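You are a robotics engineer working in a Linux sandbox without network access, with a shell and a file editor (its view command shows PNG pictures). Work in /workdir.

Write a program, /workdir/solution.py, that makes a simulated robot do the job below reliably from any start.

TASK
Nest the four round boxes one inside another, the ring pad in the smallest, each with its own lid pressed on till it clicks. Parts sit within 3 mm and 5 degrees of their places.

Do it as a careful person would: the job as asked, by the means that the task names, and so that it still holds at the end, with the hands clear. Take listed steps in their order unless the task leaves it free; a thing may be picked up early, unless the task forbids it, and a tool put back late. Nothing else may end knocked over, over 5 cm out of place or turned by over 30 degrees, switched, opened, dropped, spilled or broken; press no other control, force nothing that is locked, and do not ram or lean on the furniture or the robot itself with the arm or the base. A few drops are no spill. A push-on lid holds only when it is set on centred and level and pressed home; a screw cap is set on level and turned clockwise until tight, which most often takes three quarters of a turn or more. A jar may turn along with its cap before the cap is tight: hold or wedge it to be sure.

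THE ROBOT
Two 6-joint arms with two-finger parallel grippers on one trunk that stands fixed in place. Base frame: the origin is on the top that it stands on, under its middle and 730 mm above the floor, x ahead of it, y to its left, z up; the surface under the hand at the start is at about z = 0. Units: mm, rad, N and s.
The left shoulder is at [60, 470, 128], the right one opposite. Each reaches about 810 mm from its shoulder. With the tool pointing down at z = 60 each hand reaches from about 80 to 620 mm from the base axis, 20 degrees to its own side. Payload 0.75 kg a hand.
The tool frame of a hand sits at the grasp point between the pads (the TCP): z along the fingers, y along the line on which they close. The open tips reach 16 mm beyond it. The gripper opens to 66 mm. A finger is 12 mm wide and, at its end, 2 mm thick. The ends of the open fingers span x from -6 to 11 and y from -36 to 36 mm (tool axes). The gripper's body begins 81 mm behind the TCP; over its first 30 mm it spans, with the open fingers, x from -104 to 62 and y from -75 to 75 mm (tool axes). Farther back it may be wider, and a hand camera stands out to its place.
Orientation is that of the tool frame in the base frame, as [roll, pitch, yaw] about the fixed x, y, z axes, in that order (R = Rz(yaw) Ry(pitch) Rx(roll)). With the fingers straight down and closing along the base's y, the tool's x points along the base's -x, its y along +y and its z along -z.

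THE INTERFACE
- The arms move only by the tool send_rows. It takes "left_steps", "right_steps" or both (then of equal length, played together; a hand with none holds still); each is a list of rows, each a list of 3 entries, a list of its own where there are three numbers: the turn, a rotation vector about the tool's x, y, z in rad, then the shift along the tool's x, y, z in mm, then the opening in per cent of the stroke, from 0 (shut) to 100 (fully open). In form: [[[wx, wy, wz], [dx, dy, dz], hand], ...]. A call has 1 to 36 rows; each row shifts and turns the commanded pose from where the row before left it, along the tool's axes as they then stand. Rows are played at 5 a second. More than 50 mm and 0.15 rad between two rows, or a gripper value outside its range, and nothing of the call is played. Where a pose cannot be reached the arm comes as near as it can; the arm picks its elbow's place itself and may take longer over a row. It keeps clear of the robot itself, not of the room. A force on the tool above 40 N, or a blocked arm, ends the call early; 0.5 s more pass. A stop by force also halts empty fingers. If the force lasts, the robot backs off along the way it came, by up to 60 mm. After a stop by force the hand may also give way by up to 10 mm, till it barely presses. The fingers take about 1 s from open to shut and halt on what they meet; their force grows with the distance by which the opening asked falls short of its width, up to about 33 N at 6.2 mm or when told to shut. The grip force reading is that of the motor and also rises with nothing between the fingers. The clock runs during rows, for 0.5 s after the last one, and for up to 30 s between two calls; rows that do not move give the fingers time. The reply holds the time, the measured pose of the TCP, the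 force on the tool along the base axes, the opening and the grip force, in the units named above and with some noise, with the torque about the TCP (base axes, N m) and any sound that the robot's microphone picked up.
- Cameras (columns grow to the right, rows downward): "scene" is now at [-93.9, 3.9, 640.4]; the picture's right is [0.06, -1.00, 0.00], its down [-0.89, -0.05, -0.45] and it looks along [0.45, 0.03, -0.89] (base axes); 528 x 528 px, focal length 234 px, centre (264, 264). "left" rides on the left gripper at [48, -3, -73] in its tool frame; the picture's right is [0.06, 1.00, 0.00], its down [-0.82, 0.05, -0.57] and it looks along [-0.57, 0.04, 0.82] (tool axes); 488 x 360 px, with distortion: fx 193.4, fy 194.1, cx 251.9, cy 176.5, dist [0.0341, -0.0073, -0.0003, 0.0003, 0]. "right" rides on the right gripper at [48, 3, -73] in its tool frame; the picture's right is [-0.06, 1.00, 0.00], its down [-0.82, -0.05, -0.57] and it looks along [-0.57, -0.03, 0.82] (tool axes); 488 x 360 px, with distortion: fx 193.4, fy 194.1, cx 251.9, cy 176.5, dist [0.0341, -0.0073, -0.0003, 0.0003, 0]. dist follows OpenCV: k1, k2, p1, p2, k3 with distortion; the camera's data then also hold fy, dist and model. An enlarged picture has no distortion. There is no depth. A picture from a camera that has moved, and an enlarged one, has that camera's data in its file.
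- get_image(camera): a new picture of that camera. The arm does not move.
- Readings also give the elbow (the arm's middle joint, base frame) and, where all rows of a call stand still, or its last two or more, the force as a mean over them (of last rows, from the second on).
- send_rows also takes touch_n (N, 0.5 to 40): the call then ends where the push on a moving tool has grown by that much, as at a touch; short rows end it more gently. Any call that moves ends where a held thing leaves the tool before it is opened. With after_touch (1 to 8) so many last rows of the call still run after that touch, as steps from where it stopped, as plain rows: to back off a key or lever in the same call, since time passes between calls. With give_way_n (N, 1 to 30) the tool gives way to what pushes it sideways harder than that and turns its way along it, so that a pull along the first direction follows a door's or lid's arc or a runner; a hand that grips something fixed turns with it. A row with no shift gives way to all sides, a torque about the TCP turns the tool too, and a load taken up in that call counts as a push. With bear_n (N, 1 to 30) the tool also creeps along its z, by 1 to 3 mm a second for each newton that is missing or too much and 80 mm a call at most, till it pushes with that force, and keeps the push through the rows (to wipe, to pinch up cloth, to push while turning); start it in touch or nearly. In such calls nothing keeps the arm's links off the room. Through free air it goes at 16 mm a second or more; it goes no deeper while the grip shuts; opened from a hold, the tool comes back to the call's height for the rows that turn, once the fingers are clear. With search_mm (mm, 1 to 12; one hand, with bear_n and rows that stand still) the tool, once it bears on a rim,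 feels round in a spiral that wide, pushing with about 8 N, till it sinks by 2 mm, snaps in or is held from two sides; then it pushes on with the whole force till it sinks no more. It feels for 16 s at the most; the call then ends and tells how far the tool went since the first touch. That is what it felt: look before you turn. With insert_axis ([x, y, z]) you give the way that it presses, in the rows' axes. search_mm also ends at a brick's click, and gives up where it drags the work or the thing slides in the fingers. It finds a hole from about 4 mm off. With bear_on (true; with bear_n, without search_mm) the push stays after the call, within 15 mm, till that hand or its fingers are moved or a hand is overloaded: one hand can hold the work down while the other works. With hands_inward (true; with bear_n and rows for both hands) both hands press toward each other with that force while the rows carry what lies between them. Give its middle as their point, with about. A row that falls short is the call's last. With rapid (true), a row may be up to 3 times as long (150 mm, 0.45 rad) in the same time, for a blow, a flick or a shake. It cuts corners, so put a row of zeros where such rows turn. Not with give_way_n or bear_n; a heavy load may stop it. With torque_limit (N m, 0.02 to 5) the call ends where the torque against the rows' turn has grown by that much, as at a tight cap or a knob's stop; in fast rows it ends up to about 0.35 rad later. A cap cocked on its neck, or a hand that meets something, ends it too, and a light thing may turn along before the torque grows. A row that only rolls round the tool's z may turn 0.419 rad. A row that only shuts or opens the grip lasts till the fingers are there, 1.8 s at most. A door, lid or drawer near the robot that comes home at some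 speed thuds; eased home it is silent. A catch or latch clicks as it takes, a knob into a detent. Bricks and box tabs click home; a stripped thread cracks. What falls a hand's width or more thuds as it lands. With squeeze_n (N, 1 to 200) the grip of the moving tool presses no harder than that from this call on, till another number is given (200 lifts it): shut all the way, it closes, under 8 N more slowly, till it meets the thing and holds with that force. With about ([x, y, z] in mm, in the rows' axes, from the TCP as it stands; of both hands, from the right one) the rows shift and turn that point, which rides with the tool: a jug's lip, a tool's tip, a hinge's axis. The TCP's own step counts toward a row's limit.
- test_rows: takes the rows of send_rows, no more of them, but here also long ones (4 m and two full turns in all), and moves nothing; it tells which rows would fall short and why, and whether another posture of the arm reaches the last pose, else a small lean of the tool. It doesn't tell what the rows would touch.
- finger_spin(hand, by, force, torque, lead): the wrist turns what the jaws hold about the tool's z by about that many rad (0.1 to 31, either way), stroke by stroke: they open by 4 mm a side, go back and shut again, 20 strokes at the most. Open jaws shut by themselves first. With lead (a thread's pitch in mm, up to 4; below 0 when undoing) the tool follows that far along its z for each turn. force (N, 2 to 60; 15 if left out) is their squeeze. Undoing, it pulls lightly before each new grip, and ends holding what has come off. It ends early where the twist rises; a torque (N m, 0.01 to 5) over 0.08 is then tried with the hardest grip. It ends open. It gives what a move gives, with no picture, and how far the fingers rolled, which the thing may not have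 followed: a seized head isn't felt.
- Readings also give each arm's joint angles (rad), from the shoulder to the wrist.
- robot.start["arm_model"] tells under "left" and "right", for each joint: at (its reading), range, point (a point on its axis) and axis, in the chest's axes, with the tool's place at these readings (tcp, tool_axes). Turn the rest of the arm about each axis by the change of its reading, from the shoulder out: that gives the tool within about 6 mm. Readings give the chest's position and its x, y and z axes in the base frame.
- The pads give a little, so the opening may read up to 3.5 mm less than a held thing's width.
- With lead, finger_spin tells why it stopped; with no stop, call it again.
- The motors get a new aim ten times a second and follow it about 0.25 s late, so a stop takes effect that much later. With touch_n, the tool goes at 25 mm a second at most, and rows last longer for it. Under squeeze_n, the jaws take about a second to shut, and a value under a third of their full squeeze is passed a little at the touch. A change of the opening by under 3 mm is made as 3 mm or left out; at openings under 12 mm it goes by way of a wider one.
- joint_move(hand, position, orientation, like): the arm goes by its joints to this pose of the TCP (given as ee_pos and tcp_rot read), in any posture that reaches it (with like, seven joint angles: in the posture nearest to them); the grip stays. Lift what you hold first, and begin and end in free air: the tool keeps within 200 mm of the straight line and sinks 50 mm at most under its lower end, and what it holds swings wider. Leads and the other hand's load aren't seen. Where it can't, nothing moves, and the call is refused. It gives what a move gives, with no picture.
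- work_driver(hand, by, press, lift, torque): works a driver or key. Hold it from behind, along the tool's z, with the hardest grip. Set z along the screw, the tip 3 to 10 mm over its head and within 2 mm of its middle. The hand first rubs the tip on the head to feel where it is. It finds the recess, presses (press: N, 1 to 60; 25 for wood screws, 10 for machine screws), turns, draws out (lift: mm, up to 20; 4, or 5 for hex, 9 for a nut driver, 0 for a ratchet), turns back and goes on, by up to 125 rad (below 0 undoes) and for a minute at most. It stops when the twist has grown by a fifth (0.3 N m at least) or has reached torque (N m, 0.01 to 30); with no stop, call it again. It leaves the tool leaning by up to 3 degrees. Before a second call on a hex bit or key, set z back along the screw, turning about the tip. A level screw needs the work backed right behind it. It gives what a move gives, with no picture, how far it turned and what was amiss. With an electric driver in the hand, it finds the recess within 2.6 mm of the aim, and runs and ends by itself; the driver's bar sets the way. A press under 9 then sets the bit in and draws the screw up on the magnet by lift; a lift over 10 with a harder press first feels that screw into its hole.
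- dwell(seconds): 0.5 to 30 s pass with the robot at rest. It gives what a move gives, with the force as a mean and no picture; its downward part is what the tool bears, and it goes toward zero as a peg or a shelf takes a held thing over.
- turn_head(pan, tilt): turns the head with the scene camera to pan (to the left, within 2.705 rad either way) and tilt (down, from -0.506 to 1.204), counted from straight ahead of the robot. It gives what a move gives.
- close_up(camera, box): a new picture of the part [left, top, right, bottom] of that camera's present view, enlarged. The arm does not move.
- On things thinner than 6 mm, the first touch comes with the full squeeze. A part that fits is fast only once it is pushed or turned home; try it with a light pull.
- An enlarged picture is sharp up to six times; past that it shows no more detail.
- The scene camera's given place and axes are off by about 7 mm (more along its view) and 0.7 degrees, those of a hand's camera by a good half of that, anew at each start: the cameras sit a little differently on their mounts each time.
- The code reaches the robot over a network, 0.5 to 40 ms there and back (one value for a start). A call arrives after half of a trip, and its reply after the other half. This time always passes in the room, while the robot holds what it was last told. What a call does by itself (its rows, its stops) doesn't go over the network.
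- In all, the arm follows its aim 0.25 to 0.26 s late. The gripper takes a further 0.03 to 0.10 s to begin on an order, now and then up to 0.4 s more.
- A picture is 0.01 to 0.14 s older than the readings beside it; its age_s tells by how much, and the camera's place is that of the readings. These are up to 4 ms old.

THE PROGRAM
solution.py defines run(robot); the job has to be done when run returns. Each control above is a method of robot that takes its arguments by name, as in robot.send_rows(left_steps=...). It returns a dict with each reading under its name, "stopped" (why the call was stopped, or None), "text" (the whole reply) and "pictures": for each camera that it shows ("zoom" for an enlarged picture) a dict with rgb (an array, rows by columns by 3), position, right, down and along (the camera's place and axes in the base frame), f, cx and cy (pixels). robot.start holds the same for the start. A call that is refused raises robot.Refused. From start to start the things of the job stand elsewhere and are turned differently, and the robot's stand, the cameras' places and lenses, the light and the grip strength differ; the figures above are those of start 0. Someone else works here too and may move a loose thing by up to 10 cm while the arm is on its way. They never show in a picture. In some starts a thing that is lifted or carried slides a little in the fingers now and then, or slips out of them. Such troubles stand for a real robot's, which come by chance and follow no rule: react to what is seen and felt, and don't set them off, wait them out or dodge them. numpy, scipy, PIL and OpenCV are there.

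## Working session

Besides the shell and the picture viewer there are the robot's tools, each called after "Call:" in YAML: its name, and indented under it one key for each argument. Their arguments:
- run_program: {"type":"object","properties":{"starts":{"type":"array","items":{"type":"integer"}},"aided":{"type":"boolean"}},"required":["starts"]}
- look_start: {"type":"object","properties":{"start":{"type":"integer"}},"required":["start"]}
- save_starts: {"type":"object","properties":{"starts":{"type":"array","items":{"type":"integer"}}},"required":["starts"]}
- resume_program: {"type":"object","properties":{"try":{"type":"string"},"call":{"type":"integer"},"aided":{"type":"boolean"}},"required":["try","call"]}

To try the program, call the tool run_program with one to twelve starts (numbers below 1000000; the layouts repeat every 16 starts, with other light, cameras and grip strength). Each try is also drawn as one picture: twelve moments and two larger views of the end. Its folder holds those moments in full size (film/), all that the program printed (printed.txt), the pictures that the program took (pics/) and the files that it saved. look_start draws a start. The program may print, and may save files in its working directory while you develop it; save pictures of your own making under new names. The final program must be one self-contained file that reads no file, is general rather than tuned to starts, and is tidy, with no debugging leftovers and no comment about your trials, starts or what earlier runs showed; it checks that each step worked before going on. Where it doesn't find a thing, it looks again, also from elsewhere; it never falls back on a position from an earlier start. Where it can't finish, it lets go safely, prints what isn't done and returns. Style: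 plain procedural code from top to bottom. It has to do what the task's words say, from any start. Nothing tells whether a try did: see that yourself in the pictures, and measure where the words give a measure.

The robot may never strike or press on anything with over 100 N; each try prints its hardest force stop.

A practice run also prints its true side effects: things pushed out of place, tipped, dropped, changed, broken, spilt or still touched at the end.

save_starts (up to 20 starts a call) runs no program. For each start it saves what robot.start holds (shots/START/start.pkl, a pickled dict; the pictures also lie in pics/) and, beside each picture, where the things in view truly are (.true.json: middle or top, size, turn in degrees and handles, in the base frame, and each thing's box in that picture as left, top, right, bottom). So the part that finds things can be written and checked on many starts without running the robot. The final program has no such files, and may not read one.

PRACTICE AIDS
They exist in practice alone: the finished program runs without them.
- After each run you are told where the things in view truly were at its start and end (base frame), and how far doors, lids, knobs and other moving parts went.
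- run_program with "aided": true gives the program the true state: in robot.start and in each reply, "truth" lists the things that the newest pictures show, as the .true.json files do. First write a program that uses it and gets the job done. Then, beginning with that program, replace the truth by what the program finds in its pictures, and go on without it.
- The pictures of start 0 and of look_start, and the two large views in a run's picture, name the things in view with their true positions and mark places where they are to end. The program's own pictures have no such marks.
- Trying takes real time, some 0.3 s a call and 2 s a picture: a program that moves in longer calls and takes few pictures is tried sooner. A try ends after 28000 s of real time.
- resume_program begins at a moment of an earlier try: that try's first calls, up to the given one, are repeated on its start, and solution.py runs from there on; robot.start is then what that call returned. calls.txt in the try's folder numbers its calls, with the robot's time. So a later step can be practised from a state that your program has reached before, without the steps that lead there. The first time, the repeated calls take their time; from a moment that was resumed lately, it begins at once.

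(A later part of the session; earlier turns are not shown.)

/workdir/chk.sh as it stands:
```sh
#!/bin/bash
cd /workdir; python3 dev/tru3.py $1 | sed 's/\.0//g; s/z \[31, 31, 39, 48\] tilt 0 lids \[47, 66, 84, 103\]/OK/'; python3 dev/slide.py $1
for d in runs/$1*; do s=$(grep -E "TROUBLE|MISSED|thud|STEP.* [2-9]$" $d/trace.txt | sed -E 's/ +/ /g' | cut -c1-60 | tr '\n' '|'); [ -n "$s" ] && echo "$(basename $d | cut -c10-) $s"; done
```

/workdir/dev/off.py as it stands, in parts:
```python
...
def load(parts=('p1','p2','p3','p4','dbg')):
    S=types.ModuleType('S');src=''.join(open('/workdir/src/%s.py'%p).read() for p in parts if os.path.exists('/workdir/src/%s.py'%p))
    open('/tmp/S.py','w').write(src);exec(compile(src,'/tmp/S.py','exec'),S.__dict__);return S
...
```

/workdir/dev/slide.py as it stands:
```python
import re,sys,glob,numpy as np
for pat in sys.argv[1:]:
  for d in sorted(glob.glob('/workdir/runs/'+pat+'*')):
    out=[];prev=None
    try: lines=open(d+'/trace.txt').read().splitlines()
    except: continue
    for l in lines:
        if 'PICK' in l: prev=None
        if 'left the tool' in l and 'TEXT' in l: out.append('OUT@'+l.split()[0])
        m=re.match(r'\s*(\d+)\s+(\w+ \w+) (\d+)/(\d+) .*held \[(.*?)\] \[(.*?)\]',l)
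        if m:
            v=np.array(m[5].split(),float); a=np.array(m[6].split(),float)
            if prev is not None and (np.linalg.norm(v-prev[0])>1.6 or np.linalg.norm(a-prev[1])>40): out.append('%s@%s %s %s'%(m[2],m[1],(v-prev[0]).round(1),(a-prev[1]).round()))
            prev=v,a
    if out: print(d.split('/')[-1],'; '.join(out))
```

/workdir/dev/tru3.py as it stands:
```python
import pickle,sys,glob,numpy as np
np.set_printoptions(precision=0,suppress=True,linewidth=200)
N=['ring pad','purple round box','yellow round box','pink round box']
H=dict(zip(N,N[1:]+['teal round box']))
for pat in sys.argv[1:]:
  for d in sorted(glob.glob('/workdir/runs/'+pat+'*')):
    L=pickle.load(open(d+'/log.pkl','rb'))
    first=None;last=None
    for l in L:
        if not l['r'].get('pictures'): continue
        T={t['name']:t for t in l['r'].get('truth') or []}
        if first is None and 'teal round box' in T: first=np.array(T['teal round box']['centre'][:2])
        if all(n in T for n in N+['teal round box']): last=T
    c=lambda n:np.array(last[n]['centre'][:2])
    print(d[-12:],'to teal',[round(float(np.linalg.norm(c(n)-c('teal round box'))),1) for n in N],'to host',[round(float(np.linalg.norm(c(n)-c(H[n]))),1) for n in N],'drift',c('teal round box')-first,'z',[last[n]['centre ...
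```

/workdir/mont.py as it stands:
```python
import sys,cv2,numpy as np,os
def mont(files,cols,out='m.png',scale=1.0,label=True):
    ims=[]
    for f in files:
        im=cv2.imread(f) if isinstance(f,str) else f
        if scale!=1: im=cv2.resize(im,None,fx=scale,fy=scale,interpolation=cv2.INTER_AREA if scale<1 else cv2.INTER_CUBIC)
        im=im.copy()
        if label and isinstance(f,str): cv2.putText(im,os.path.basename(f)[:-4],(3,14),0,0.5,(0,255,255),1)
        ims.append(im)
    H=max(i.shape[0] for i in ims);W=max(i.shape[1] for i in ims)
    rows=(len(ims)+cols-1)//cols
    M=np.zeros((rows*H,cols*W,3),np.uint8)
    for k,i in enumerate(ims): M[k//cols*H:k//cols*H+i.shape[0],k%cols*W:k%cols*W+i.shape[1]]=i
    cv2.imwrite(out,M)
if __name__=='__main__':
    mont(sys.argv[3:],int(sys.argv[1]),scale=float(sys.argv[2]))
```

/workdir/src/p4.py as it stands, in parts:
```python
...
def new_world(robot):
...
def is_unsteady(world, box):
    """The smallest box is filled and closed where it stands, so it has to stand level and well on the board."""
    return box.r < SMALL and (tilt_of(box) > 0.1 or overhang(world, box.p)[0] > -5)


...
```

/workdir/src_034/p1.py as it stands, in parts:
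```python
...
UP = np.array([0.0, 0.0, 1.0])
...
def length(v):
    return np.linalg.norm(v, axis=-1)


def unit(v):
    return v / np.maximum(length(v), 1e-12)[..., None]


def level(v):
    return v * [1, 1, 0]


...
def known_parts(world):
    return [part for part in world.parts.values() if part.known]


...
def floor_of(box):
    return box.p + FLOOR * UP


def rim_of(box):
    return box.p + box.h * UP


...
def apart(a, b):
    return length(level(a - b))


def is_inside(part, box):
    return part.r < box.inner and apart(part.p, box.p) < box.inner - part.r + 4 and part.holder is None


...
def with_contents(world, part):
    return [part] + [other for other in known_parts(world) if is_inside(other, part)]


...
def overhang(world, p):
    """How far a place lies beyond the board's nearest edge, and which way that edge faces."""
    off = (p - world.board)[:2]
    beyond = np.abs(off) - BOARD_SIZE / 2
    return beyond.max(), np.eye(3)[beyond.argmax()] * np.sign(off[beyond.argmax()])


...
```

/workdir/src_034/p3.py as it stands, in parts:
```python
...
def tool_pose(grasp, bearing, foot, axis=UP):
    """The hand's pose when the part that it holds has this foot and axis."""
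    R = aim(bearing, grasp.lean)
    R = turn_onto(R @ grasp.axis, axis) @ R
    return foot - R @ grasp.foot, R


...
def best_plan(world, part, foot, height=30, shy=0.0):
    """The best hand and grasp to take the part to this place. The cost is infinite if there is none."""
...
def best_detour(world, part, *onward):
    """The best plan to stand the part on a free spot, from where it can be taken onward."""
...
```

Call:
run_program:
  starts: [107,108,109,111,119,2001,31015,136,143,144,40024,40018]
  aided: true

```text
start 107: the program ran to its end; ended at 562 s after 362 calls; force stops 0; side effects: none; picture: runs/036_start107/film.png
truly, at the start (base frame, mm): pink round box middle [213.0, -243.0, 45.0], turned -172.0 degrees; yellow round box middle [471.0, 153.0, 34.0], turned -4.0 degrees; purple round box middle [201.0, -62.0, 22.0], turned -113.0 degrees; ring pad middle [205.0, 10.0, 20.0], turned 138.0 degrees; teal round lid middle [268.0, 142.0, 28.0], turned -173.0 degrees; pink round lid middle [415.0, -232.0, 26.0], turned 21.0 degrees; yellow round lid middle [432.0, 289.0, 24.0], turned 4.0 degrees; purple round lid middle [497.0, -91.0, 23.0], turned 58.0 degrees; teal round box middle [345.0, -45.0, 57.0], turned -90.0 degrees; round box board middle [345.0, -45.0, 5.0], turned 90.0 degrees
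truly, at the end (base frame, mm): teal round lid middle [345.0, -44.0, 103.0], turned -177.0 degrees; teal round box middle [345.0, -44.0, 57.0], turned -90.0 degrees; round box board middle [345.0, -45.0, 5.0], turned 90.0 degrees
Setback: the right arm was stopped: stopped in row 9 (right hand): the held thing left the tool; the commanded pose is now the measured one

start 108: the program ran to its end; ended at 514 s after 337 calls; force stops 0; side effects: none; picture: runs/036_start108/film.png
truly, at the start (base frame, mm): pink round box middle [171.0, -289.0, 45.0], turned -91.0 degrees; yellow round box middle [438.0, 137.0, 34.0], turned -176.0 degrees; purple round box middle [155.0, -62.0, 22.0], turned -47.0 degrees; ring pad middle [170.0, 110.0, 20.0], turned -90.0 degrees; teal round lid middle [220.0, 304.0, 28.0], turned 39.0 degrees; pink round lid middle [430.0, -297.0, 24.0], turned 83.0 degrees; yellow round lid middle [450.0, 303.0, 23.0], turned 23.0 degrees; purple round lid middle [460.0, 38.0, 22.0], turned -144.0 degrees; teal round box middle [295.0, 5.0, 57.0], turned -90.0 degrees; round box board middle [295.0, 5.0, 5.0], turned 90.0 degrees
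truly, at the end (base frame, mm): teal round lid middle [296.0, 6.0, 103.0], turned 21.0 degrees

start 109: the program ran to its end; ended at 557 s after 352 calls; force stops 0; side effects: none; picture: runs/036_start109/film.png
truly, at the start (base frame, mm): pink round box middle [248.0, -228.0, 45.0], turned -13.0 degrees; yellow round box middle [384.0, 109.0, 34.0], turned -10.0 degrees; purple round box middle [214.0, -15.0, 22.0], turned 147.0 degrees; ring pad middle [220.0, 60.0, 20.0], turned -90.0 degrees; teal round lid middle [268.0, 269.0, 28.0], turned 11.0 degrees; pink round lid middle [453.0, -368.0, 25.0], turned 51.0 degrees; yellow round lid middle [471.0, 248.0, 25.0], turned -64.0 degrees; purple round lid middle [478.0, -80.0, 23.0], turned 81.0 degrees; teal round box middle [345.0, -45.0, 57.0], turned -90.0 degrees; round box board middle [345.0, -45.0, 5.0], turned 90.0 degrees
truly, at the end (base frame, mm): teal round lid middle [345.0, -46.0, 103.0], turned -6.0 degrees; teal round box middle [345.0, -46.0, 57.0], turned -89.0 degrees

start 111: the program ran to its end; ended at 545 s after 345 calls; force stops 0; side effects: none; picture: runs/036_start111/film.png
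truly, at the start (base frame, mm): pink round box middle [182.0, -294.0, 45.0], turned -43.0 degrees; yellow round box middle [510.0, 117.0, 33.0], turned 24.0 degrees; purple round box middle [216.0, -152.0, 22.0], turned 16.0 degrees; ring pad middle [249.0, 67.0, 20.0], turned 167.0 degrees; teal round lid middle [283.0, 190.0, 28.0], turned -90.0 degrees; pink round lid middle [400.0, -295.0, 26.0], turned -5.0 degrees; yellow round lid middle [445.0, 230.0, 25.0], turned -90.0 degrees; purple round lid middle [480.0, -127.0, 23.0], turned -44.0 degrees; teal round box middle [345.0, -45.0, 57.0], turned -90.0 degrees; round box board middle [345.0, -45.0, 5.0], turned 90.0 degrees
truly, at the end (base frame, mm): teal round lid middle [345.0, -45.0, 103.0], turned -100.0 degrees; teal round box middle [345.0, -45.0, 57.0], turned -90.0 degrees; round box board middle [345.0, -45.0, 5.0], turned 90.0 degrees

start 119: the program ran to its end; ended at 552 s after 361 calls; force stops 0; side effects: none; picture: runs/036_start119/film.png
truly, at the start (base frame, mm): pink round box middle [246.0, -269.0, 45.0], turned -157.0 degrees; yellow round box middle [479.0, 212.0, 34.0], turned -130.0 degrees; purple round box middle [206.0, 89.0, 22.0], turned 124.0 degrees; ring pad middle [230.0, -9.0, 20.0], turned 103.0 degrees; teal round lid middle [280.0, 344.0, 28.0], turned -42.0 degrees; pink round lid middle [432.0, -281.0, 25.0], turned 139.0 degrees; yellow round lid middle [486.0, 356.0, 23.0], turned -148.0 degrees; teal round box middle [345.0, 55.0, 57.0], turned -90.0 degrees; round box board middle [345.0, 55.0, 5.0], turned 90.0 degrees
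truly, at the end (base frame, mm): teal round lid middle [344.0, 55.0, 103.0], turned -68.0 degrees; teal round box middle [344.0, 55.0, 57.0], turned -93.0 degrees; round box board middle [345.0, 55.0, 5.0], turned 90.0 degrees

start 2001: the program ran to its end; ended at 477 s after 323 calls; force stops 0; side effects: none; picture: runs/036_start2001/film.png
truly, at the start (base frame, mm): pink round box middle [147.0, -266.0, 45.0], turned -121.0 degrees; yellow round box middle [440.0, 147.0, 34.0], turned 15.0 degrees; purple round box middle [143.0, -8.0, 22.0], turned -97.0 degrees; ring pad middle [169.0, 77.0, 20.0], turned 113.0 degrees; teal round lid middle [223.0, 299.0, 28.0], turned 69.0 degrees; pink round lid middle [393.0, -229.0, 26.0], turned 81.0 degrees; yellow round lid middle [412.0, 284.0, 25.0], turned 29.0 degrees; purple round lid middle [446.0, -8.0, 23.0], turned 94.0 degrees; teal round box middle [295.0, 5.0, 57.0], turned -90.0 degrees; round box board middle [295.0, 5.0, 5.0], turned 90.0 degrees
truly, at the end (base frame, mm): teal round lid middle [294.0, 5.0, 103.0], turned 53.0 degrees

start 31015: the program ran to its end; ended at 571 s after 364 calls; force stops 0; side effects: none; picture: runs/036_start31015/film.png
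truly, at the start (base frame, mm): pink round box middle [246.0, -269.0, 45.0], turned -157.0 degrees; yellow round box middle [479.0, 212.0, 34.0], turned -130.0 degrees; purple round box middle [206.0, 89.0, 22.0], turned 124.0 degrees; ring pad middle [230.0, -9.0, 20.0], turned 103.0 degrees; teal round lid middle [280.0, 344.0, 28.0], turned -42.0 degrees; pink round lid middle [432.0, -281.0, 25.0], turned 139.0 degrees; yellow round lid middle [486.0, 356.0, 23.0], turned -148.0 degrees; purple round lid middle [480.0, 79.0, 23.0], turned 104.0 degrees; teal round box middle [345.0, 55.0, 57.0], turned -90.0 degrees; round box board middle [345.0, 55.0, 5.0], turned 90.0 degrees
truly, at the end (base frame, mm): teal round lid middle [345.0, 55.0, 103.0], turned -68.0 degrees; teal round box middle [345.0, 55.0, 57.0], turned -92.0 degrees; round box board middle [345.0, 55.0, 5.0], turned 90.0 degrees
Setback: the purple lid is not where it should be

start 136: the program ran to its end; ended at 573 s after 363 calls; force stops 0; side effects: none; picture: runs/036_start136/film.png
truly, at the start (base frame, mm): pink round box middle [172.0, -287.0, 44.0], turned 177.0 degrees; yellow round box middle [460.0, 138.0, 34.0], turned -161.0 degrees; purple round box middle [219.0, -97.0, 22.0], turned -28.0 degrees; ring pad middle [230.0, -13.0, 20.0], turned -103.0 degrees; teal round lid middle [278.0, 210.0, 28.0], turned 81.0 degrees; pink round lid middle [334.0, -379.0, 26.0], turned -13.0 degrees; yellow round lid middle [467.0, 262.0, 25.0], turned -69.0 degrees; purple round lid middle [503.0, -159.0, 23.0], turned 27.0 degrees; teal round box middle [345.0, -45.0, 57.0], turned -90.0 degrees; round box board middle [345.0, -45.0, 5.0],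 turned 90.0 degrees
truly, at the end (base frame, mm): teal round lid middle [345.0, -45.0, 103.0], turned 70.0 degrees; teal round box middle [345.0, -45.0, 57.0], turned -90.0 degrees; round box board middle [345.0, -45.0, 5.0], turned 90.0 degrees

start 143: the program ran to its end; ended at 597 s after 373 calls; force stops 0; side effects: none; picture: runs/036_start143/film.png
truly, at the start (base frame, mm): pink round box middle [182.0, -294.0, 45.0], turned -43.0 degrees; yellow round box middle [510.0, 117.0, 33.0], turned 24.0 degrees; purple round box middle [216.0, -152.0, 22.0], turned 16.0 degrees; ring pad middle [249.0, 67.0, 20.0], turned 167.0 degrees; teal round lid middle [283.0, 190.0, 28.0], turned -90.0 degrees; pink round lid middle [400.0, -295.0, 26.0], turned -5.0 degrees; yellow round lid middle [445.0, 230.0, 25.0], turned -90.0 degrees; purple round lid middle [480.0, -127.0, 23.0], turned -44.0 degrees; teal round box middle [345.0, -45.0, 57.0], turned -90.0 degrees; round box board middle [345.0, -45.0, 5.0], turned 90.0 degrees
truly, at the end (base frame, mm): teal round lid middle [345.0, -45.0, 103.0], turned -100.0 degrees; teal round box middle [345.0, -45.0, 57.0], turned -90.0 degrees; round box board middle [345.0, -45.0, 5.0], turned 90.0 degrees
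Setback: the pink box is not where it should be

start 144: the program ran to its end; ended at 531 s after 343 calls; force stops 0; side effects: none; picture: runs/036_start144/film.png
truly, at the start (base frame, mm): pink round box middle [151.0, -274.0, 45.0], turned 16.0 degrees; yellow round box middle [401.0, 136.0, 34.0], turned -106.0 degrees; purple round box middle [118.0, -97.0, 22.0], turned 144.0 degrees; ring pad middle [100.0, -25.0, 20.0], turned -48.0 degrees; teal round lid middle [177.0, 292.0, 28.0], turned -169.0 degrees; pink round lid middle [354.0, -170.0, 26.0], turned 98.0 degrees; yellow round lid middle [348.0, 330.0, 25.0], turned 98.0 degrees; purple round lid middle [402.0, 10.0, 23.0], turned -98.0 degrees; teal round box middle [245.0, 5.0, 57.0], turned -90.0 degrees; round box board middle [245.0, 5.0, 5.0], turned 90.0 degrees
truly, at the end (base frame, mm): teal round lid middle [246.0, 4.0, 103.0], turned 180.0 degrees
Setback: the purple lid does not lie as it seemed to

start 40024: the program ran to its end; ended at 630 s after 390 calls; force stops 0; side effects: none; picture: runs/036_start40024/film.png
truly, at the start (base frame, mm): pink round box middle [172.0, -287.0, 44.0], turned 177.0 degrees; yellow round box middle [460.0, 138.0, 34.0], turned -161.0 degrees; purple round box middle [219.0, -97.0, 22.0], turned -28.0 degrees; ring pad middle [230.0, -13.0, 20.0], turned -103.0 degrees; teal round lid middle [278.0, 210.0, 28.0], turned 81.0 degrees; pink round lid middle [334.0, -379.0, 26.0], turned -13.0 degrees; yellow round lid middle [467.0, 262.0, 25.0], turned -69.0 degrees; purple round lid middle [503.0, -159.0, 23.0], turned 27.0 degrees; teal round box middle [345.0, -45.0, 57.0], turned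 -90.0 degrees; round box board middle [345.0, -45.0, 5.0], turned 90.0 degrees
truly, at the end (base frame, mm): teal round lid middle [345.0, -44.0, 103.0], turned 70.0 degrees; teal round box middle [345.0, -44.0, 57.0], turned -90.0 degrees; round box board middle [345.0, -45.0, 5.0], turned 90.0 degrees
Setback: the yellow box is not where it should be

start 40018: the program ran to its end; ended at 570 s after 361 calls; force stops 0; side effects: none; picture: runs/036_start40018/film.png
truly, at the start (base frame, mm): pink round box middle [249.0, -391.0, 43.0], turned 157.0 degrees; yellow round box middle [486.0, 102.0, 34.0], turned 10.0 degrees; purple round box middle [204.0, -128.0, 22.0], turned 159.0 degrees; ring pad middle [237.0, 45.0, 20.0], turned 89.0 degrees; teal round lid middle [289.0, 256.0, 28.0], turned -72.0 degrees; pink round lid middle [484.0, -298.0, 26.0], turned -35.0 degrees; yellow round lid middle [480.0, 264.0, 23.0], turned -47.0 degrees; purple round lid middle [306.0, -182.0, 23.0], turned -19.0 degrees; teal round box middle [345.0, -45.0, 57.0], turned -90.0 degrees; round box board middle [345.0, -45.0, 5.0], turned 90.0 degrees
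truly, at the end (base frame, mm): teal round lid middle [344.0, -46.0, 103.0], turned -87.0 degrees; teal round box middle [344.0, -46.0, 57.0], turned -89.0 degrees; round box board middle [345.0, -45.0, 5.0], turned 90.0 degrees
Setback: the left arm was stopped: stopped in row 10 (left hand): the held thing left the tool; the commanded pose is now the measured one
```

```bash
cd /workdir; ./chk.sh 036 | cut -c1-170; grep -h HOME runs/036*/trace.txt | tr '\n' ' '; echo; grep -A7 HOME runs/036_start108/trace.txt | cut -c1-150; python3 dev/outs.py | tail -4
```

```text
036_start107 to teal [1, 1.4, 1, 0] to host [1, 1, 1, 0] drift [0. 1.] OK
036_start108 to teal [2.8, 1.4, 0, 1] to host [1.4, 1.4, 1, 1] drift [1. 1.] OK
036_start109 to teal [1.4, 1, 0, 1] to host [1, 1, 1, 1] drift [ 0. -1.] OK
036_start111 to teal [2.2, 1.4, 1, 0] to host [1, 1, 1, 0] drift [0. 0.] OK
036_start119 to teal [0, 1.4, 1, 1.4] to host [1.4, 1, 1, 1.4] drift [-1.  0.] z [31, 31, 39, 48] tilt 0 lids [0, 66, 84, 103]
036_start136 to teal [1, 0, 1, 0] to host [1, 1, 1, 0] drift [0. 0.] OK
036_start143 to teal [1, 0, 0, 0] to host [1, 0, 0, 0] drift [0. 0.] OK
036_start144 to teal [1.4, 1, 1.4, 1] to host [1, 1, 1, 1] drift [ 1. -1.] OK
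36_start2001 to teal [3.2, 1, 0, 0] to host [2.2, 1, 0, 0] drift [-1.  0.] OK
6_start31015 to teal [1, 1.4, 1, 1] to host [1, 1, 0, 1] drift [0. 0.] OK
6_start40018 to teal [0, 1, 1, 1] to host [1, 0, 0, 1] drift [-1. -1.] OK
6_start40024 to teal [2.2, 1, 0, 0] to host [1.4, 1, 0, 0] drift [0. 1.] OK
036_start107 OUT@436; teal lid@528 [ 2.1 -0.   4.2] [-1.  2.]
036_start108 purple lid@120 [ 2.  -0.1  0.7] [28. -4.]; purple lid@120 [ 0.  -0.1  4.4] [-35.   6.]; teal lid@482 [ 0.  -0.   2.9] [-6.  1.]
036_start136 purple lid@106 [-0.8 -0.  -0.8] [42.  0.]
036_start143 pink box@171 [0.4 0.5 3. ] [-3. -3.]; yellow box@266 [ 1.9 -0.2  0. ] [-39.   4.]
036_start144 pink lid@411 [0.5 0.1 1.8] [-8.  1.]
036_start2001 pink lid@357 [0.8 0.1 3.3] [-8.  0.]
036_start40018 OUT@504
107  436 TROUBLE the right arm was stopped: stopped in row 9 (ri|
143  135 TROUBLE the pink box is not where it should be|
144  97 TROUBLE the purple lid does not lie as it seemed to|
31015  102 TROUBLE the purple lid is not where it should be|
40018  504 TROUBLE the left arm was stopped: stopped in row 10 (le|
40024  197 TROUBLE the yellow box is not where it should be|
  547 HOME [-0.53 -2.18 -0.  ]   498 HOME [-2.97 -0.68 -0.  ]   542 HOME [ 0.34 -1.43 -0.  ]   529 HOME [ 0.47 -1.76 -0.  ]   536 HOME [ 0.87  2.71 -0.  ]   557 HOME [ 1.1  -3.09 -0.  ]   580 HOME [ 0.6  -1.78 -0.  ]   516 HOME [ 0.2  -3.15 -0.  ]   466 HOME [ 0.25 -0.46 -0.  ]   555 HOME [ 1.02  2.52 -0.  ]   553 HOME [-0.83 -1.3  -0.  ]   617 HOME [ 0.29 -1.65 -0.  ] 
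  498 HOME [-2.97 -0.68 -0.  ]
  499    move l [302.3   6.7 114.3] short [-2.  -1.1 -0. ] [ 3.5  1.2 -2.1  2.2  2.1 -1.8] F [  9.1 -13.6   3.9] st 543
  501    move l [302.1   6.4 114.3] short [-1.8 -0.8 -0. ] [ 3.  -0.4  0.7  1.9 -0.2  0.7] F [-2.8  5.9 -3.8] st 543
  503    move l [301.3   6.5 114. ] short [-0.9 -1.   0.2] [ 1.6  4.4 -8.2  2.   6.9  1.5] F [ 0.6  4.1 -4.2] st 543
  507    move l [299.4   5.  155. ] short [ 0.5  1.5 -0.8] [-0.9 -7.  14.4 -2.7 -9.3 -3.2] F [-7.4 13.  -7. ] st 557
  507    fit left f328 tel:132/149
  507    teal lid 132/149 [300.49   7.78  85.07] axis [-0.  0.]
  507 CLOSED teal lid [-2.5  -0.13 -0.03] 0.000
033_start167 214.1 grip@ 211 pink box row 10 of 10 [162. -55. 110.] before [220. -41.  45.] -> (array([213., -44.,  45.]), 0)
036_start107 436.1 grip@ 431 pink lid row 9 of 26 [ 419. -230.  155.] before [ 414. -233.   54.] -> (array([ 414., -234.,   26.]), 0)
036_start40018 504.4 grip@ 502 teal lid row 10 of 10 [287. 257.  81.] before [289. 256.  28.] -> (array([287., 255.,  28.]), 0)
172
```

```bash
cd /workdir && cat dev/tru3.py; for r in 020 021 022 023 028 032 036; do python3 dev/tru3.py $r; done | python3 -c "
import sys,re,numpy as np,collections
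A=[];B=[]
for l in sys.stdin:
    m=re.findall(r'\[(.*?)\]',l)
    A.append(eval(m[0]));B.append(eval(m[1]))
A=np.array(A);B=np.array(B)
for i,n in enumerate(['pad','purple','yellow','pink']): print(n,'to teal',sorted(collections.Counter(A[:,i].tolist()).items()),'to host',sorted(collections.Counter(B[:,i].tolist()).items()))
"
```

```text
import pickle,sys,glob,numpy as np
np.set_printoptions(precision=0,suppress=True,linewidth=200)
N=['ring pad','purple round box','yellow round box','pink round box']
H=dict(zip(N,N[1:]+['teal round box']))
for pat in sys.argv[1:]:
  for d in sorted(glob.glob('/workdir/runs/'+pat+'*')):
    L=pickle.load(open(d+'/log.pkl','rb'))
    first=None;last=None
    for l in L:
        if not l['r'].get('pictures'): continue
        T={t['name']:t for t in l['r'].get('truth') or []}
        if first is None and 'teal round box' in T: first=np.array(T['teal round box']['centre'][:2])
        if all(n in T for n in N+['teal round box']): last=T
    c=lambda n:np.array(last[n]['centre'][:2])
    print(d[-12:],'to teal',[round(float(np.linalg.norm(c(n)-c('teal round box'))),1) for n in N],'to host',[round(float(np.linalg.norm(c(n)-c(H[n]))),1) for n in N],'drift',c('teal round box')-first,'z',[last[n]['centre'][2] for n in N],'tilt',max(t['tilt'] for t in last.values()), 'lids',[last.get(k+' round lid',{}).get('centre',[0,0,0])[2] for k in ('purple','yellow','pink','teal')])
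pad to teal [(0.0, 10), (1.0, 28), (1.4, 22), (2.0, 3), (2.2, 8), (2.8, 2), (3.2, 1)] to host [(0.0, 19), (1.0, 28), (1.4, 23), (2.0, 2), (2.2, 2)]
purple to teal [(0.0, 23), (1.0, 34), (1.4, 16), (2.0, 1)] to host [(0.0, 22), (1.0, 43), (1.4, 8), (2.2, 1)]
yellow to teal [(0.0, 29), (1.0, 38), (1.4, 5), (2.2, 2)] to host [(0.0, 26), (1.0, 39), (1.4, 7), (2.0, 1), (2.2, 1)]
pink to teal [(0.0, 36), (1.0, 30), (1.4, 8)] to host [(0.0, 36), (1.0, 30), (1.4, 8)]
```

```bash
cd /workdir && ls dev shots | tr '\n' ' ' | cut -c1-1500; echo; python3 - <<'E'
import json,glob,numpy as np
np.set_printoptions(precision=0,suppress=True,linewidth=220)
N=['teal round box','pink round box','yellow round box','purple round box','ring pad','teal round lid','pink round lid','yellow round lid','purple round lid']
print(N)
for s in range(50001,50017):
    T={}
    for f in glob.glob('shots/%d/pics/*.true.json'%s):
        for t in json.load(open(f))['things']: T[t['name']]=t
    c=np.array(T[N[0]]['centre'][:2])
    print(s%16,c,' '.join('%4d,%4d |'%tuple(np.array(T[n]['centre'][:2])-c) if n in T else '    -     |' for n in N[1:]), T['round box board']['size'], [k for k in T if k not in N and 'board' not in k])
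E
```

```text
dev: a1.py a2.py a3.py again.py base.py bench.py board.py board2.py calls.py casts.py col.py ctl.py drift.py e1.py e2.py e3.py e4.py ed.py ends.py final.py first.py k1.py k2.py k3.py k4.py k5.py kin.py log.py m.png m1.png marg.py obs.pkl off.py outs.py replay.py res.py shape.py shape2.py slide.py slide2.py st.py t1.py t10.py t11.py t12.py t13.py t14.py t15.py t16.py t17.py t2.py t3.py t4.py t5.py t6.py t7.py t8.py t9.py tru.py tru2.py tru3.py tru4.py util.py vis.py wb.py  shots: 0 1 10 11 12 13 14 15 16 17 18 19 2 20 21 22 23 24 25 26 27 28 29 3 30 31 32 33 34 35 4 5 50001 50002 50003 50004 50005 50006 50007 50008 50009 50010 50011 50012 50013 50014 50015 50016 50017 50018 50019 50020 6 7 8 9 

['teal round box', 'pink round box', 'yellow round box', 'purple round box', 'ring pad', 'teal round lid', 'pink round lid', 'yellow round lid', 'purple round lid']
1 [295.   5.] -148,-271 |  145, 142 | -152, -13 | -126,  72 |  -72, 294 |   98,-234 |  117, 279 |  151, -13 | [660.0, 320.0, 9.0] []
2 [345. -45.]  -96,-346 |  141, 147 | -141, -83 | -108,  90 |  -56, 301 |  139,-253 |  135, 309 |  -39,-137 | [660.0, 320.0, 9.0] []
3 [295.   5.] -159,-302 |  164, 112 |  -99,-164 | -112,  86 |  -62, 235 |  105,-293 |  134, 341 |  137,   3 | [660.0, 320.0, 9.0] []
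4 [295.   5.] -122,-260 |  154, 109 | -144, -43 | -146,  53 |  -62, 235 |   92,-187 |   98, 349 |   71,-342 | [660.0, 320.0, 9.0] []
5 [295.   5.] -125,-285 |   95, 165 | -105,-125 | -148, -28 |  -76, 320 |   97,-261 |  131, 283 |  110,-110 | [660.0, 320.0, 9.0] []
6 [295.   5.] -111,-287 |  155, 136 | -136,-163 | -120,  18 |  -72, 297 |   58,-278 |  146, 291 |  140,-100 | [660.0, 320.0, 9.0] []
7 [345.  55.]  -99,-324 |  134, 157 | -139,  34 | -115, -64 |  -65, 289 |   87,-336 |  141, 301 |  135,  24 | [660.0, 320.0, 9.0] []
8 [345. -45.] -173,-242 |  115, 183 | -126, -52 | -115,  32 |  -67, 255 |  -11,-334 |  122, 307 |  158,-114 | [660.0, 320.0, 9.0] []
9 [345.   5.] -141,-217 |  141, 150 | -144, -98 | -133,   4 |  -75, 316 |  103,-278 |  148, 325 |  150,  -9 | [660.0, 320.0, 9.0] []
10 [295.   5.]  -93,-276 |  125, 198 | -135,  32 | -125, 105 |  -62, 235 |   78,-282 |  108, 326 |  118, -62 | [660.0, 320.0, 9.0] []
11 [345. -45.] -132,-198 |  126, 198 | -144, -17 | -140,  55 |  -77, 187 |   70,-187 |   87, 334 |  152, -46 | [660.0, 320.0, 9.0] []
12 [295.   5.] -124,-294 |  143, 132 | -140, -67 | -125, 105 |  -75, 299 |  135,-302 |  155, 298 |  165,  33 | [660.0, 320.0, 9.0] []
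13 [345. -45.]  -97,-183 |   39, 154 | -131,  30 | -125, 105 |  -77, 314 |  108,-323 |  126, 293 |  133, -35 | [660.0, 320.0, 9.0] []
14 [295.   5.] -168,-281 |  144,  61 | -112,-145 | -150, -20 |  -78, 229 |   83,-182 |  140, 230 |  -35,-206 | [660.0, 320.0, 9.0] []
15 [345. -45.] -163,-249 |  165, 162 | -129,-107 |  -96, 112 |  -62, 235 |   55,-250 |  100, 275 |  135, -82 | [660.0, 320.0, 9.0] []
0 [245.   5.]  -94,-279 |  156, 131 | -127,-102 | -145, -30 |  -68, 287 |  109,-175 |  103, 325 |  157,   5 | [660.0, 320.0, 9.0] []
```

```bash
cd /workdir/dev && nproc && cat > layouts.py <<'E'
"""layouts.py seed0 n [wide]: run the planner alone on made-up layouts"""
from off import *
import multiprocessing as mp
S=load();UP=S.UP
start=pickle.load(open('/workdir/shots/50001/start.pkl','rb'))
NOM={'pink box':(-130,-270),'yellow box':(135,150),'purple box':(-130,-60),'grey pad':(-125,40),'teal lid':(-68,275),'pink lid':(90,-260),'yellow lid':(125,300),'purple lid':(110,-80)}
JIT={'pink box':(50,90),'yellow box':(50,70),'purple box':(35,120),'grey pad':(35,90),'teal lid':(25,80),'pink lid':(70,90),'yellow lid':(45,70),'purple lid':(70,150)}
def free_spots(world,part):
    spots=np.mgrid[100:480:20.0,-340:341:20.0,9:10].reshape(3,-1).T
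    for o in S.known_parts(world):
        if o is not part: spots=spots[S.apart(spots,o.p)>o.r+part.r+10]
    spots=spots[S.length(S.level(spots))>S.POST_R+part.r+30]
    rings=spots[:,None]+min(part.r,30)*S.RING
    return zip(spots+part.under*UP,np.all(np.abs(rings-world.board)[...,:2]<S.BOARD_SIZE/2,axis=2).mean(1))
S.free_spots=free_spots
def one(seed):
    rng=np.random.default_rng(seed);w=S.new_world(types.SimpleNamespace(start=start));P=w.parts
    wide='wide' in sys.argv
    c=np.array([rng.choice([245,295,345]+[195,395]*wide),rng.choice([-45,5,55]+[-95,105]*wide),9.]);w.board=c
    def place(p,x): p.p=np.array(x,float);p.R=np.eye(3);p.known=True
    place(P['teal box'],c)
    def ok(p,x): return all(S.apart(x,o.p)>o.r+p.r+8 for o in S.known_parts(w) if o is not p) and S.length(S.level(x))>p.r+45 and x[0]<570
    for n in NOM:
        for k in range(2000):
            x=c+np.r_[NOM[n]+rng.uniform(-1,1,2)*JIT[n]*(1+k/300),0]
            if ok(P[n],x) and S.overhang(w,x)[0]<25: break
        place(P[n],x)
    if rng.random()<.6:
        p=P[rng.choice(list(NOM))]
        for k in range(100):
            a=rng.uniform(0,7);x=p.p+rng.uniform(40,100)*np.array([np.cos(a),np.sin(a),0])
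            if ok(p,x): place(p,x);break
    lay={n:p.p[:2].round() for n,p in P.items()};log=[];worst=0
    def fetch(part,*goal):
        nonlocal worst
        for _ in range(3):
            plan=S.best_plan(w,part,*goal)
            if plan.cost<np.inf:
                worst=max(worst,plan.cost);return plan
            d=S.best_detour(w,part,*goal);log.append(part.name);part.p=d.foot;worst=max(worst,d.cost-2)
        raise RuntimeError('three detours '+part.name)
    try:
        for step,n,t,words in S.STEPS:
            part,box=P[n],P[t]
            if S.is_unsteady(w,box): box.p=S.best_detour(w,box).foot;log.append('steady')
            if step is S.insert_pad: fetch(part,S.rim_of(box)-7*UP,40);del P[n]
            elif step is S.close_box:
                f=S.rim_of(box)-(part.h-3)*UP;fetch(part,f,40);part.under=box.h-part.h+3
                for o in S.with_contents(w,box): del P[o.name]
                part.p=f
            elif step is S.nest_open_box:
                plan=fetch(part,S.floor_of(box),box.h-20,S.SHY);f=S.floor_of(box)
                part.p=f+S.SHY*S.unit(S.level(f-S.tool_pose(plan.grasp,plan.bearing,f)[0]))
            else:
                f=S.floor_of(box)+part.under*UP;fetch(part,f,10 if S.is_inside(part,box) else box.h+10);part.p=f
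    except RuntimeError as e: return seed,str(e)+' @ '+words,lay,log,worst
    return seed,None,lay,log,worst
if __name__=='__main__':
    a,n=int(sys.argv[1]),int(sys.argv[2])
    with mp.Pool(os.cpu_count()) as pool: R=pool.map(one,range(a,a+n),1)
    import collections
    for seed,err,lay,log,worst in R:
        if err: print(seed,err,'|',' '.join('%s%s:%d,%d'%(k[:2],k.split()[1][0],*v) for k,v in lay.items()))
    print('failed',sum(r[1] is not None for r in R),'of',n,'detours',collections.Counter(x for r in R for x in r[3]),'worst cost',np.percentile([r[4] for r in R],[50,90,99]))
E
export OMP_NUM_THREADS=1 OPENBLAS_NUM_THREADS=1; time timeout 550 python3 layouts.py 0 100
```

```text
2
failed 0 of 100 detours Counter({'steady': 22, 'yellow box': 19, 'pink box': 14}) worst cost [2.92 3.93 5.04]
real	5m46.615s
user	11m15.408s
sys	0m4.204s
```

```bash
cd /workdir/dev && export OMP_NUM_THREADS=1 OPENBLAS_NUM_THREADS=1; time timeout 1500 python3 layouts.py 1000 140 wide
```

```text
Still running in the background as job /tmp/bash_jobs.1000/5f4ba9ac5d79 (pid 13074).
```

```bash
cat /tmp/bash_jobs.1000/5f4ba9ac5d79/stdout
```

```text
1017 no hand can take the purple lid to its place @ the lid on the purple box | teb:395,105 pib:297,-80 yeb:540,195 pub:259,72 tel:318,429 pil:520,-89 yel:481,344 pul:500,48 grp:298,200
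1020 no hand can take the purple lid to its place @ the lid on the purple box | teb:395,55 pib:243,-291 yeb:551,147 pub:260,-8 tel:322,390 pil:520,-290 yel:555,371 pul:538,44 grp:273,131
1034 no hand can take the teal lid to its place @ the lid on the teal box | teb:195,105 pib:31,-241 yeb:372,303 pub:40,-54 tel:136,445 pil:286,-165 yel:296,459 pul:314,88 grp:46,147
1042 no hand can take the grey pad to its place @ the ring pad in the purple box | teb:195,5 pib:52,-251 yeb:355,111 pub:71,-47 tel:103,237 pil:340,-184 yel:240,271 pul:319,35 grp:77,3
1043 no hand can take the grey pad to its place @ the ring pad in the purple box | teb:195,-45 pib:25,-333 yeb:367,55 pub:71,-152 tel:139,183 pil:331,-304 yel:298,216 pul:397,-57 grp:93,-27
1049 no hand can take the yellow box to its place @ the yellow box in the pink one | teb:395,5 pib:270,-215 yeb:553,144 pub:267,-65 tel:318,302 pil:481,-196 yel:502,294 pul:548,-106 grp:299,91
1052 no hand can take the grey pad to its place @ the ring pad in the purple box | teb:195,5 pib:63,-280 yeb:373,210 pub:30,-132 tel:147,229 pil:221,-171 yel:322,313 pul:321,-29 grp:64,-5
1057 no hand can take the yellow box to its place @ the yellow box in the pink one | teb:395,5 pib:264,-296 yeb:497,138 pub:281,42 tel:310,345 pil:522,-298 yel:554,291 pul:489,-184 grp:273,-42
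1064 no hand can take the yellow box to its place @ the yellow box in the pink one | teb:395,5 pib:258,-329 yeb:486,101 pub:249,-110 tel:309,314 pil:537,-215 yel:534,311 pul:467,-103 grp:261,25
1065 no hand can take the purple lid to its place @ the lid on the purple box | teb:395,105 pib:235,-103 yeb:550,253 pub:278,26 tel:352,338 pil:491,-101 yel:542,406 pul:523,88 grp:291,100
1077 no hand can take the teal lid to its place @ the lid on the teal box | teb:195,105 pib:21,-213 yeb:351,321 pub:82,144 tel:127,446 pil:227,-161 yel:317,421 pul:310,64 grp:68,213
1080 no hand can take the teal lid to its place @ the lid on the teal box | teb:195,105 pib:101,-154 yeb:327,325 pub:55,159 tel:101,413 pil:218,-81 yel:278,404 pul:326,-117 grp:59,91
1092 no hand can take the purple lid to its place @ the lid on the purple box | teb:395,-45 pib:254,-337 yeb:490,173 pub:336,-202 tel:306,250 pil:455,-287 yel:487,279 pul:520,-31 grp:292,52
1094 no hand can take the pink box to its place @ the pink box in the teal one | teb:195,-95 pib:37,-424 yeb:367,-9 pub:42,-85 tel:129,203 pil:307,-328 yel:337,144 pul:348,-182 grp:81,-125
1107 no hand can take the pink box to its place @ the pink box in the teal one | teb:195,-95 pib:66,-425 yeb:342,106 pub:79,-75 tel:124,216 pil:285,-427 yel:353,207 pul:271,-191 grp:68,11
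1118 no hand can take the yellow box to its place @ the yellow box in the pink one | teb:395,5 pib:216,-333 yeb:540,179 pub:235,-2 tel:363,359 pil:421,-326 yel:498,310 pul:483,-206 grp:251,58
failed 16 of 140 detours Counter({'pink box': 41, 'yellow box': 33, 'steady': 20, 'grey pad': 3, 'pink lid': 1}) worst cost [3.08 4.9  6.93]
```

```bash
cd /workdir/dev && export OMP_NUM_THREADS=1 OPENBLAS_NUM_THREADS=1; time timeout 3400 python3 layouts.py 2000 500
```

```text
Still running in the background as job /tmp/bash_jobs.1000/9f9b7559117a (pid 13382).
```

```bash
cat /tmp/bash_jobs.1000/9f9b7559117a/stdout
```

```text
failed 0 of 500 detours Counter({'yellow box': 113, 'steady': 85, 'pink box': 60}) worst cost [2.89 3.79 4.85]
```

```bash
cd /workdir/dev && cat bench.py first.py | cut -c1-220; df -h /workdir | tail -1
```

```text
"""bench.py RUNGLOB t1 [draw t0] : open-loop replay of the current source on logged pictures; traces go to /tmp/bench/"""
import os;os.environ['OMP_NUM_THREADS']=os.environ['OPENBLAS_NUM_THREADS']='1'
from off import *
cv2.setNumThreads(1)
class Done(BaseException): pass
def sig(name,kw):
    if name!='send_rows': return (name,kw.get('hand'))
    h='left' if 'left_steps' in kw else 'right'
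    return (h,round(kw[h+'_steps'][-1][2])>0 and round(kw[h+'_steps'][-1][2]/8),)
def go(d,t1=1e9,t0=None,src=None,edit=None):
    src=src or open('/workdir/solution.py').read()
    if edit: src=edit(src)
    S=types.ModuleType('S');exec(compile(src,'/workdir/solution.py','exec'),S.__dict__)
    L=loadlog(d);k=[0];last=[None,L[0]['r']];W=[None]
    nw=S.new_world
    def new_world(r): W[0]=nw(r);return W[0]
    S.new_world=new_world
    picks=[l.split() for l in open(d+'/trace.txt') if ' PICK ' in l];pk=S.pick
    def pick(world,part,plan,*a):
        w=next((w for w in picks if float(w[0])>=S.CLOCK[0]-1.5 and w[2]+' '+w[3]==part.name),None)
        if w:
            plan.hand=[h for h in world.hands if h.name==w[4]][0];plan.grasp=S.new_grasp(part,float(w[6]),int(w[8]));plan.taking,plan.bearing=float(w[10]),float(w[11])
        return pk(world,part,plan,*a)
    S.pick=pick
    ispic=lambda i:L[i]['call'] in('get_image','close_up')
    def step():
        k[0]+=1
        if k[0]>=len(L) or L[k[0]]['r'].get('time',0)>t1+.5: raise Done
        if not ispic(k[0]): last[:]=sig(L[k[0]]['call'],L[k[0]]['kw']),L[k[0]]['r']
    def call(name):
        def f(**kw):
            if k[0]+1>=len(L): raise Done
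            if name in('get_image','close_up'):
                skipped=False
                while not ispic(k[0]+1):
                    step();skipped=True;S.note(W[0],last[1])
                    if k[0]+1>=len(L): raise Done
                step();e=L[k[0]]
                if e['kw']['camera']!=kw['camera']: S.trace('DIVERGED',k[0],kw,e['kw']);raise Done
                p=pic(d,k[0],next(iter(e['r']['pictures'])))
                return dict(e['r'],pictures={'zoom':p,kw['camera']:p})
            s=sig(name,kw);j=k[0]+1
            while j<len(L) and not ispic(j) and sig(L[j]['call'],L[j]['kw'])!=s: j+=1
            if j<len(L) and not ispic(j) and (j==k[0]+1 or s!=last[0]):
                while k[0]<j: step()
            elif s!=last[0] and not ispic(k[0]+1): step()
            return dict(last[1],pictures={})
        return f
    robot=types.SimpleNamespace(start=start_of(d,L),Refused=KeyError,**{n:call(n) for n in ('send_rows','test_rows','get_image','close_up','joint_move','dwell','turn_head')})
    ims=[]
    def draw(world,views,parts,found,step):
        if t0 is not None and S.CLOCK[0]>=t0-.5:
            for v in views:
                if HAND and v.eye.name=='scene': continue
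                im=overlay(S,world,v,found,step,k=1.3 if v.eye.name!='scene' else .9);cv2.putText(im,'%.0f %s'%(S.CLOCK[0],d[-2:]),(5,20),0,.6,(0,255,255),2)
                c=np.zeros((476,636,3),np.uint8);c[:im.shape[0],:im.shape[1]]=im[:476,:636];ims.append(c)
    S.DRAW[0]=draw;S.save_logs=lambda r:None;S.checkpoint=lambda w,n:None;S.print=lambda *a:None
    os.chdir('/tmp')
    try: S.run(robot)
    except Done: pass
    S.ims=ims;S.world=W[0]
    return S
HAND='hand' in sys.argv
def show(ims,n=6):
    ims=ims[:n]
    while len(ims)%2: ims.append(ims[0]*0)
    cv2.imwrite('/tmp/m.png',np.vstack([np.hstack(ims[i:i+2]) for i in range(0,len(ims),2)]))
def one(a):
    d,t1=a;S=go(d,t1);os.makedirs('/tmp/bench/'+os.path.basename(d),exist_ok=True);open('/tmp/bench/%s/trace.txt'%os.path.basename(d),'w').write('\n'.join(S.TRACE)+'\n')
if __name__=='__main__':
    ds=sorted(d for g in sys.argv[1].split(',') for d in glob.glob('/workdir/runs/'+g+'*'));t1=float(sys.argv[2])
    if len(sys.argv)>3:
        t0=float(sys.argv[3]);S=go(ds[0],t1,t0);show(S.ims)
        print('\n'.join(l[:170] for l in S.TRACE if float(l[:5])>=t0-.5 and ' move' not in l))
    else:
        import multiprocessing as mp
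        os.system('rm -rf /tmp/bench');mp.Pool(2).map(one,[(d,t1) for d in ds],1)
"""first.py GLOBS : first survey of each run with the current source, against the truth of the same layout"""
from bench import *
import re
def truth(s):
    T=json.load(open(glob.glob('/workdir/shots/%d/pics/*scene.true.json'%(s%16))[0]));T=T if isinstance(T,list) else T['things']
    return {tname(t['name']):t for t in T}
def one(d):
    s=int(d.split('start')[-1]);out=[]
    def edit(src): return src.replace("    search_all(world, world.views)","    search_all(world, world.views); raise DONE")
    import builtins;builtins.DONE=Done
    S=go(d,edit=edit);w=S.world;T=truth(s);c=w.parts['teal box'].p
    out.append('%s board %s'%(d.split('/')[-1],(w.board-c)[:2].round()))
    for n,p in w.parts.items():
        if not p.known: out.append('   %s unknown'%n);continue
        if n not in T: continue
        t=T[n];tilt=np.degrees(S.tilt_of(p));hh=(p.h+(14 if p.kind=='lid' else 0))/2
        e=(p.p+hh*p.R[:,2]-c)[:2]-(np.array(t['centre'])-T['teal box']['centre'])[:2]
        b=T['round box board'];tb=(np.abs(np.array(t['centre'])-b['centre'])[:2]-[160,330]).max();mid=p.p+hh*p.R[:,2]
        if tb>-25: out[0]+=' %+.0f'%(S.overhang(w,mid)[0]-tb)
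        if abs(tilt-t['tilt'])>2.5: out.append('   %s tilt %.0f true %s err %s beyond %.0f z %.1f %d/%d'%(n,tilt,t['tilt'],e.round(),S.overhang(w,p.p)[0],p.p[2],p.met,p.expected))
    return '\n'.join(out)
if __name__=='__main__':
    import multiprocessing as mp
    ds=sorted(d for g in sys.argv[1].split(',') for d in glob.glob('/workdir/runs/'+g+'*'))
    for o in mp.Pool(2).imap(one,ds): print(o)
/dev/vda        252G   12G   70G  15% /
```

Call:
save_starts:
  starts: [60001,60002,60003,60004,60005,60006,60007,60008,60009,60010,60011,60012,60013,60014,60015,60016,60017,60018,60019,60020]

```text
shots/60001: start.pkl, pics/000_scene.true.json, pics/000_right.true.json, pics/000_left.true.json
shots/60002: start.pkl, pics/000_scene.true.json, pics/000_right.true.json, pics/000_left.true.json
shots/60003: start.pkl, pics/000_scene.true.json, pics/000_right.true.json, pics/000_left.true.json
shots/60004: start.pkl, pics/000_scene.true.json, pics/000_right.true.json, pics/000_left.true.json
shots/60005: start.pkl, pics/000_scene.true.json, pics/000_right.true.json, pics/000_left.true.json
shots/60006: start.pkl, pics/000_scene.true.json, pics/000_right.true.json, pics/000_left.true.json
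shots/60007: start.pkl, pics/000_scene.true.json, pics/000_right.true.json, pics/000_left.true.json
shots/60008: start.pkl, pics/000_scene.true.json, pics/000_right.true.json, pics/000_left.true.json
shots/60009: start.pkl, pics/000_scene.true.json, pics/000_right.true.json, pics/000_left.true.json
shots/60010: start.pkl, pics/000_scene.true.json, pics/000_right.true.json, pics/000_left.true.json
shots/60011: start.pkl, pics/000_scene.true.json, pics/000_right.true.json, pics/000_left.true.json
shots/60012: start.pkl, pics/000_scene.true.json, pics/000_right.true.json, pics/000_left.true.json
shots/60013: start.pkl, pics/000_scene.true.json, pics/000_right.true.json, pics/000_left.true.json
shots/60014: start.pkl, pics/000_scene.true.json, pics/000_right.true.json, pics/000_left.true.json
shots/60015: start.pkl, pics/000_scene.true.json, pics/000_right.true.json, pics/000_left.true.json
shots/60016: start.pkl, pics/000_scene.true.json, pics/000_right.true.json, pics/000_left.true.json
shots/60017: start.pkl, pics/000_scene.true.json, pics/000_right.true.json, pics/000_left.true.json
shots/60018: start.pkl, pics/000_scene.true.json, pics/000_right.true.json, pics/000_left.true.json
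shots/60019: start.pkl, pics/000_scene.true.json, pics/000_right.true.json, pics/000_left.true.json
shots/60020: start.pkl, pics/000_scene.true.json, pics/000_right.true.json, pics/000_left.true.json
```

Call:
save_starts:
  starts: [60021,60022,60023,60024,60025,60026,60027,60028,60029,60030,60031,60032,60033,60034,60035,60036,60037,60038,60039,60040]

```text
shots/60021: start.pkl, pics/000_scene.true.json, pics/000_right.true.json, pics/000_left.true.json
shots/60022: start.pkl, pics/000_scene.true.json, pics/000_right.true.json, pics/000_left.true.json
shots/60023: start.pkl, pics/000_scene.true.json, pics/000_right.true.json, pics/000_left.true.json
shots/60024: start.pkl, pics/000_scene.true.json, pics/000_right.true.json, pics/000_left.true.json
shots/60025: start.pkl, pics/000_scene.true.json, pics/000_right.true.json, pics/000_left.true.json
shots/60026: start.pkl, pics/000_scene.true.json, pics/000_right.true.json, pics/000_left.true.json
shots/60027: start.pkl, pics/000_scene.true.json, pics/000_right.true.json, pics/000_left.true.json
shots/60028: start.pkl, pics/000_scene.true.json, pics/000_right.true.json, pics/000_left.true.json
shots/60029: start.pkl, pics/000_scene.true.json, pics/000_right.true.json, pics/000_left.true.json
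shots/60030: start.pkl, pics/000_scene.true.json, pics/000_right.true.json, pics/000_left.true.json
shots/60031: start.pkl, pics/000_scene.true.json, pics/000_right.true.json, pics/000_left.true.json
shots/60032: start.pkl, pics/000_scene.true.json, pics/000_right.true.json, pics/000_left.true.json
shots/60033: start.pkl, pics/000_scene.true.json, pics/000_right.true.json, pics/000_left.true.json
shots/60034: start.pkl, pics/000_scene.true.json, pics/000_right.true.json, pics/000_left.true.json
shots/60035: start.pkl, pics/000_scene.true.json, pics/000_right.true.json, pics/000_left.true.json
shots/60036: start.pkl, pics/000_scene.true.json, pics/000_right.true.json, pics/000_left.true.json
shots/60037: start.pkl, pics/000_scene.true.json, pics/000_right.true.json, pics/000_left.true.json
shots/60038: start.pkl, pics/000_scene.true.json, pics/000_right.true.json, pics/000_left.true.json
shots/60039: start.pkl, pics/000_scene.true.json, pics/000_right.true.json, pics/000_left.true.json
shots/60040: start.pkl, pics/000_scene.true.json, pics/000_right.true.json, pics/000_left.true.json
```

Call:
save_starts:
  starts: [60041,60042,60043,60044,60045,60046,60047,60048,60049,60050,60051,60052,60053,60054,60055,60056,60057,60058,60059,60060]

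```text
shots/60041: start.pkl, pics/000_scene.true.json, pics/000_right.true.json, pics/000_left.true.json
shots/60042: start.pkl, pics/000_scene.true.json, pics/000_right.true.json, pics/000_left.true.json
shots/60043: start.pkl, pics/000_scene.true.json, pics/000_right.true.json, pics/000_left.true.json
shots/60044: start.pkl, pics/000_scene.true.json, pics/000_right.true.json, pics/000_left.true.json
shots/60045: start.pkl, pics/000_scene.true.json, pics/000_right.true.json, pics/000_left.true.json
shots/60046: start.pkl, pics/000_scene.true.json, pics/000_right.true.json, pics/000_left.true.json
shots/60047: start.pkl, pics/000_scene.true.json, pics/000_right.true.json, pics/000_left.true.json
shots/60048: start.pkl, pics/000_scene.true.json, pics/000_right.true.json, pics/000_left.true.json
shots/60049: start.pkl, pics/000_scene.true.json, pics/000_right.true.json, pics/000_left.true.json
shots/60050: start.pkl, pics/000_scene.true.json, pics/000_right.true.json, pics/000_left.true.json
shots/60051: start.pkl, pics/000_scene.true.json, pics/000_right.true.json, pics/000_left.true.json
shots/60052: start.pkl, pics/000_scene.true.json, pics/000_right.true.json, pics/000_left.true.json
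shots/60053: start.pkl, pics/000_scene.true.json, pics/000_right.true.json, pics/000_left.true.json
shots/60054: start.pkl, pics/000_scene.true.json, pics/000_right.true.json, pics/000_left.true.json
shots/60055: start.pkl, pics/000_scene.true.json, pics/000_right.true.json, pics/000_left.true.json
shots/60056: start.pkl, pics/000_scene.true.json, pics/000_right.true.json, pics/000_left.true.json
shots/60057: start.pkl, pics/000_scene.true.json, pics/000_right.true.json, pics/000_left.true.json
shots/60058: start.pkl, pics/000_scene.true.json, pics/000_right.true.json, pics/000_left.true.json
shots/60059: start.pkl, pics/000_scene.true.json, pics/000_right.true.json, pics/000_left.true.json
shots/60060: start.pkl, pics/000_scene.true.json, pics/000_right.true.json, pics/000_left.true.json
```

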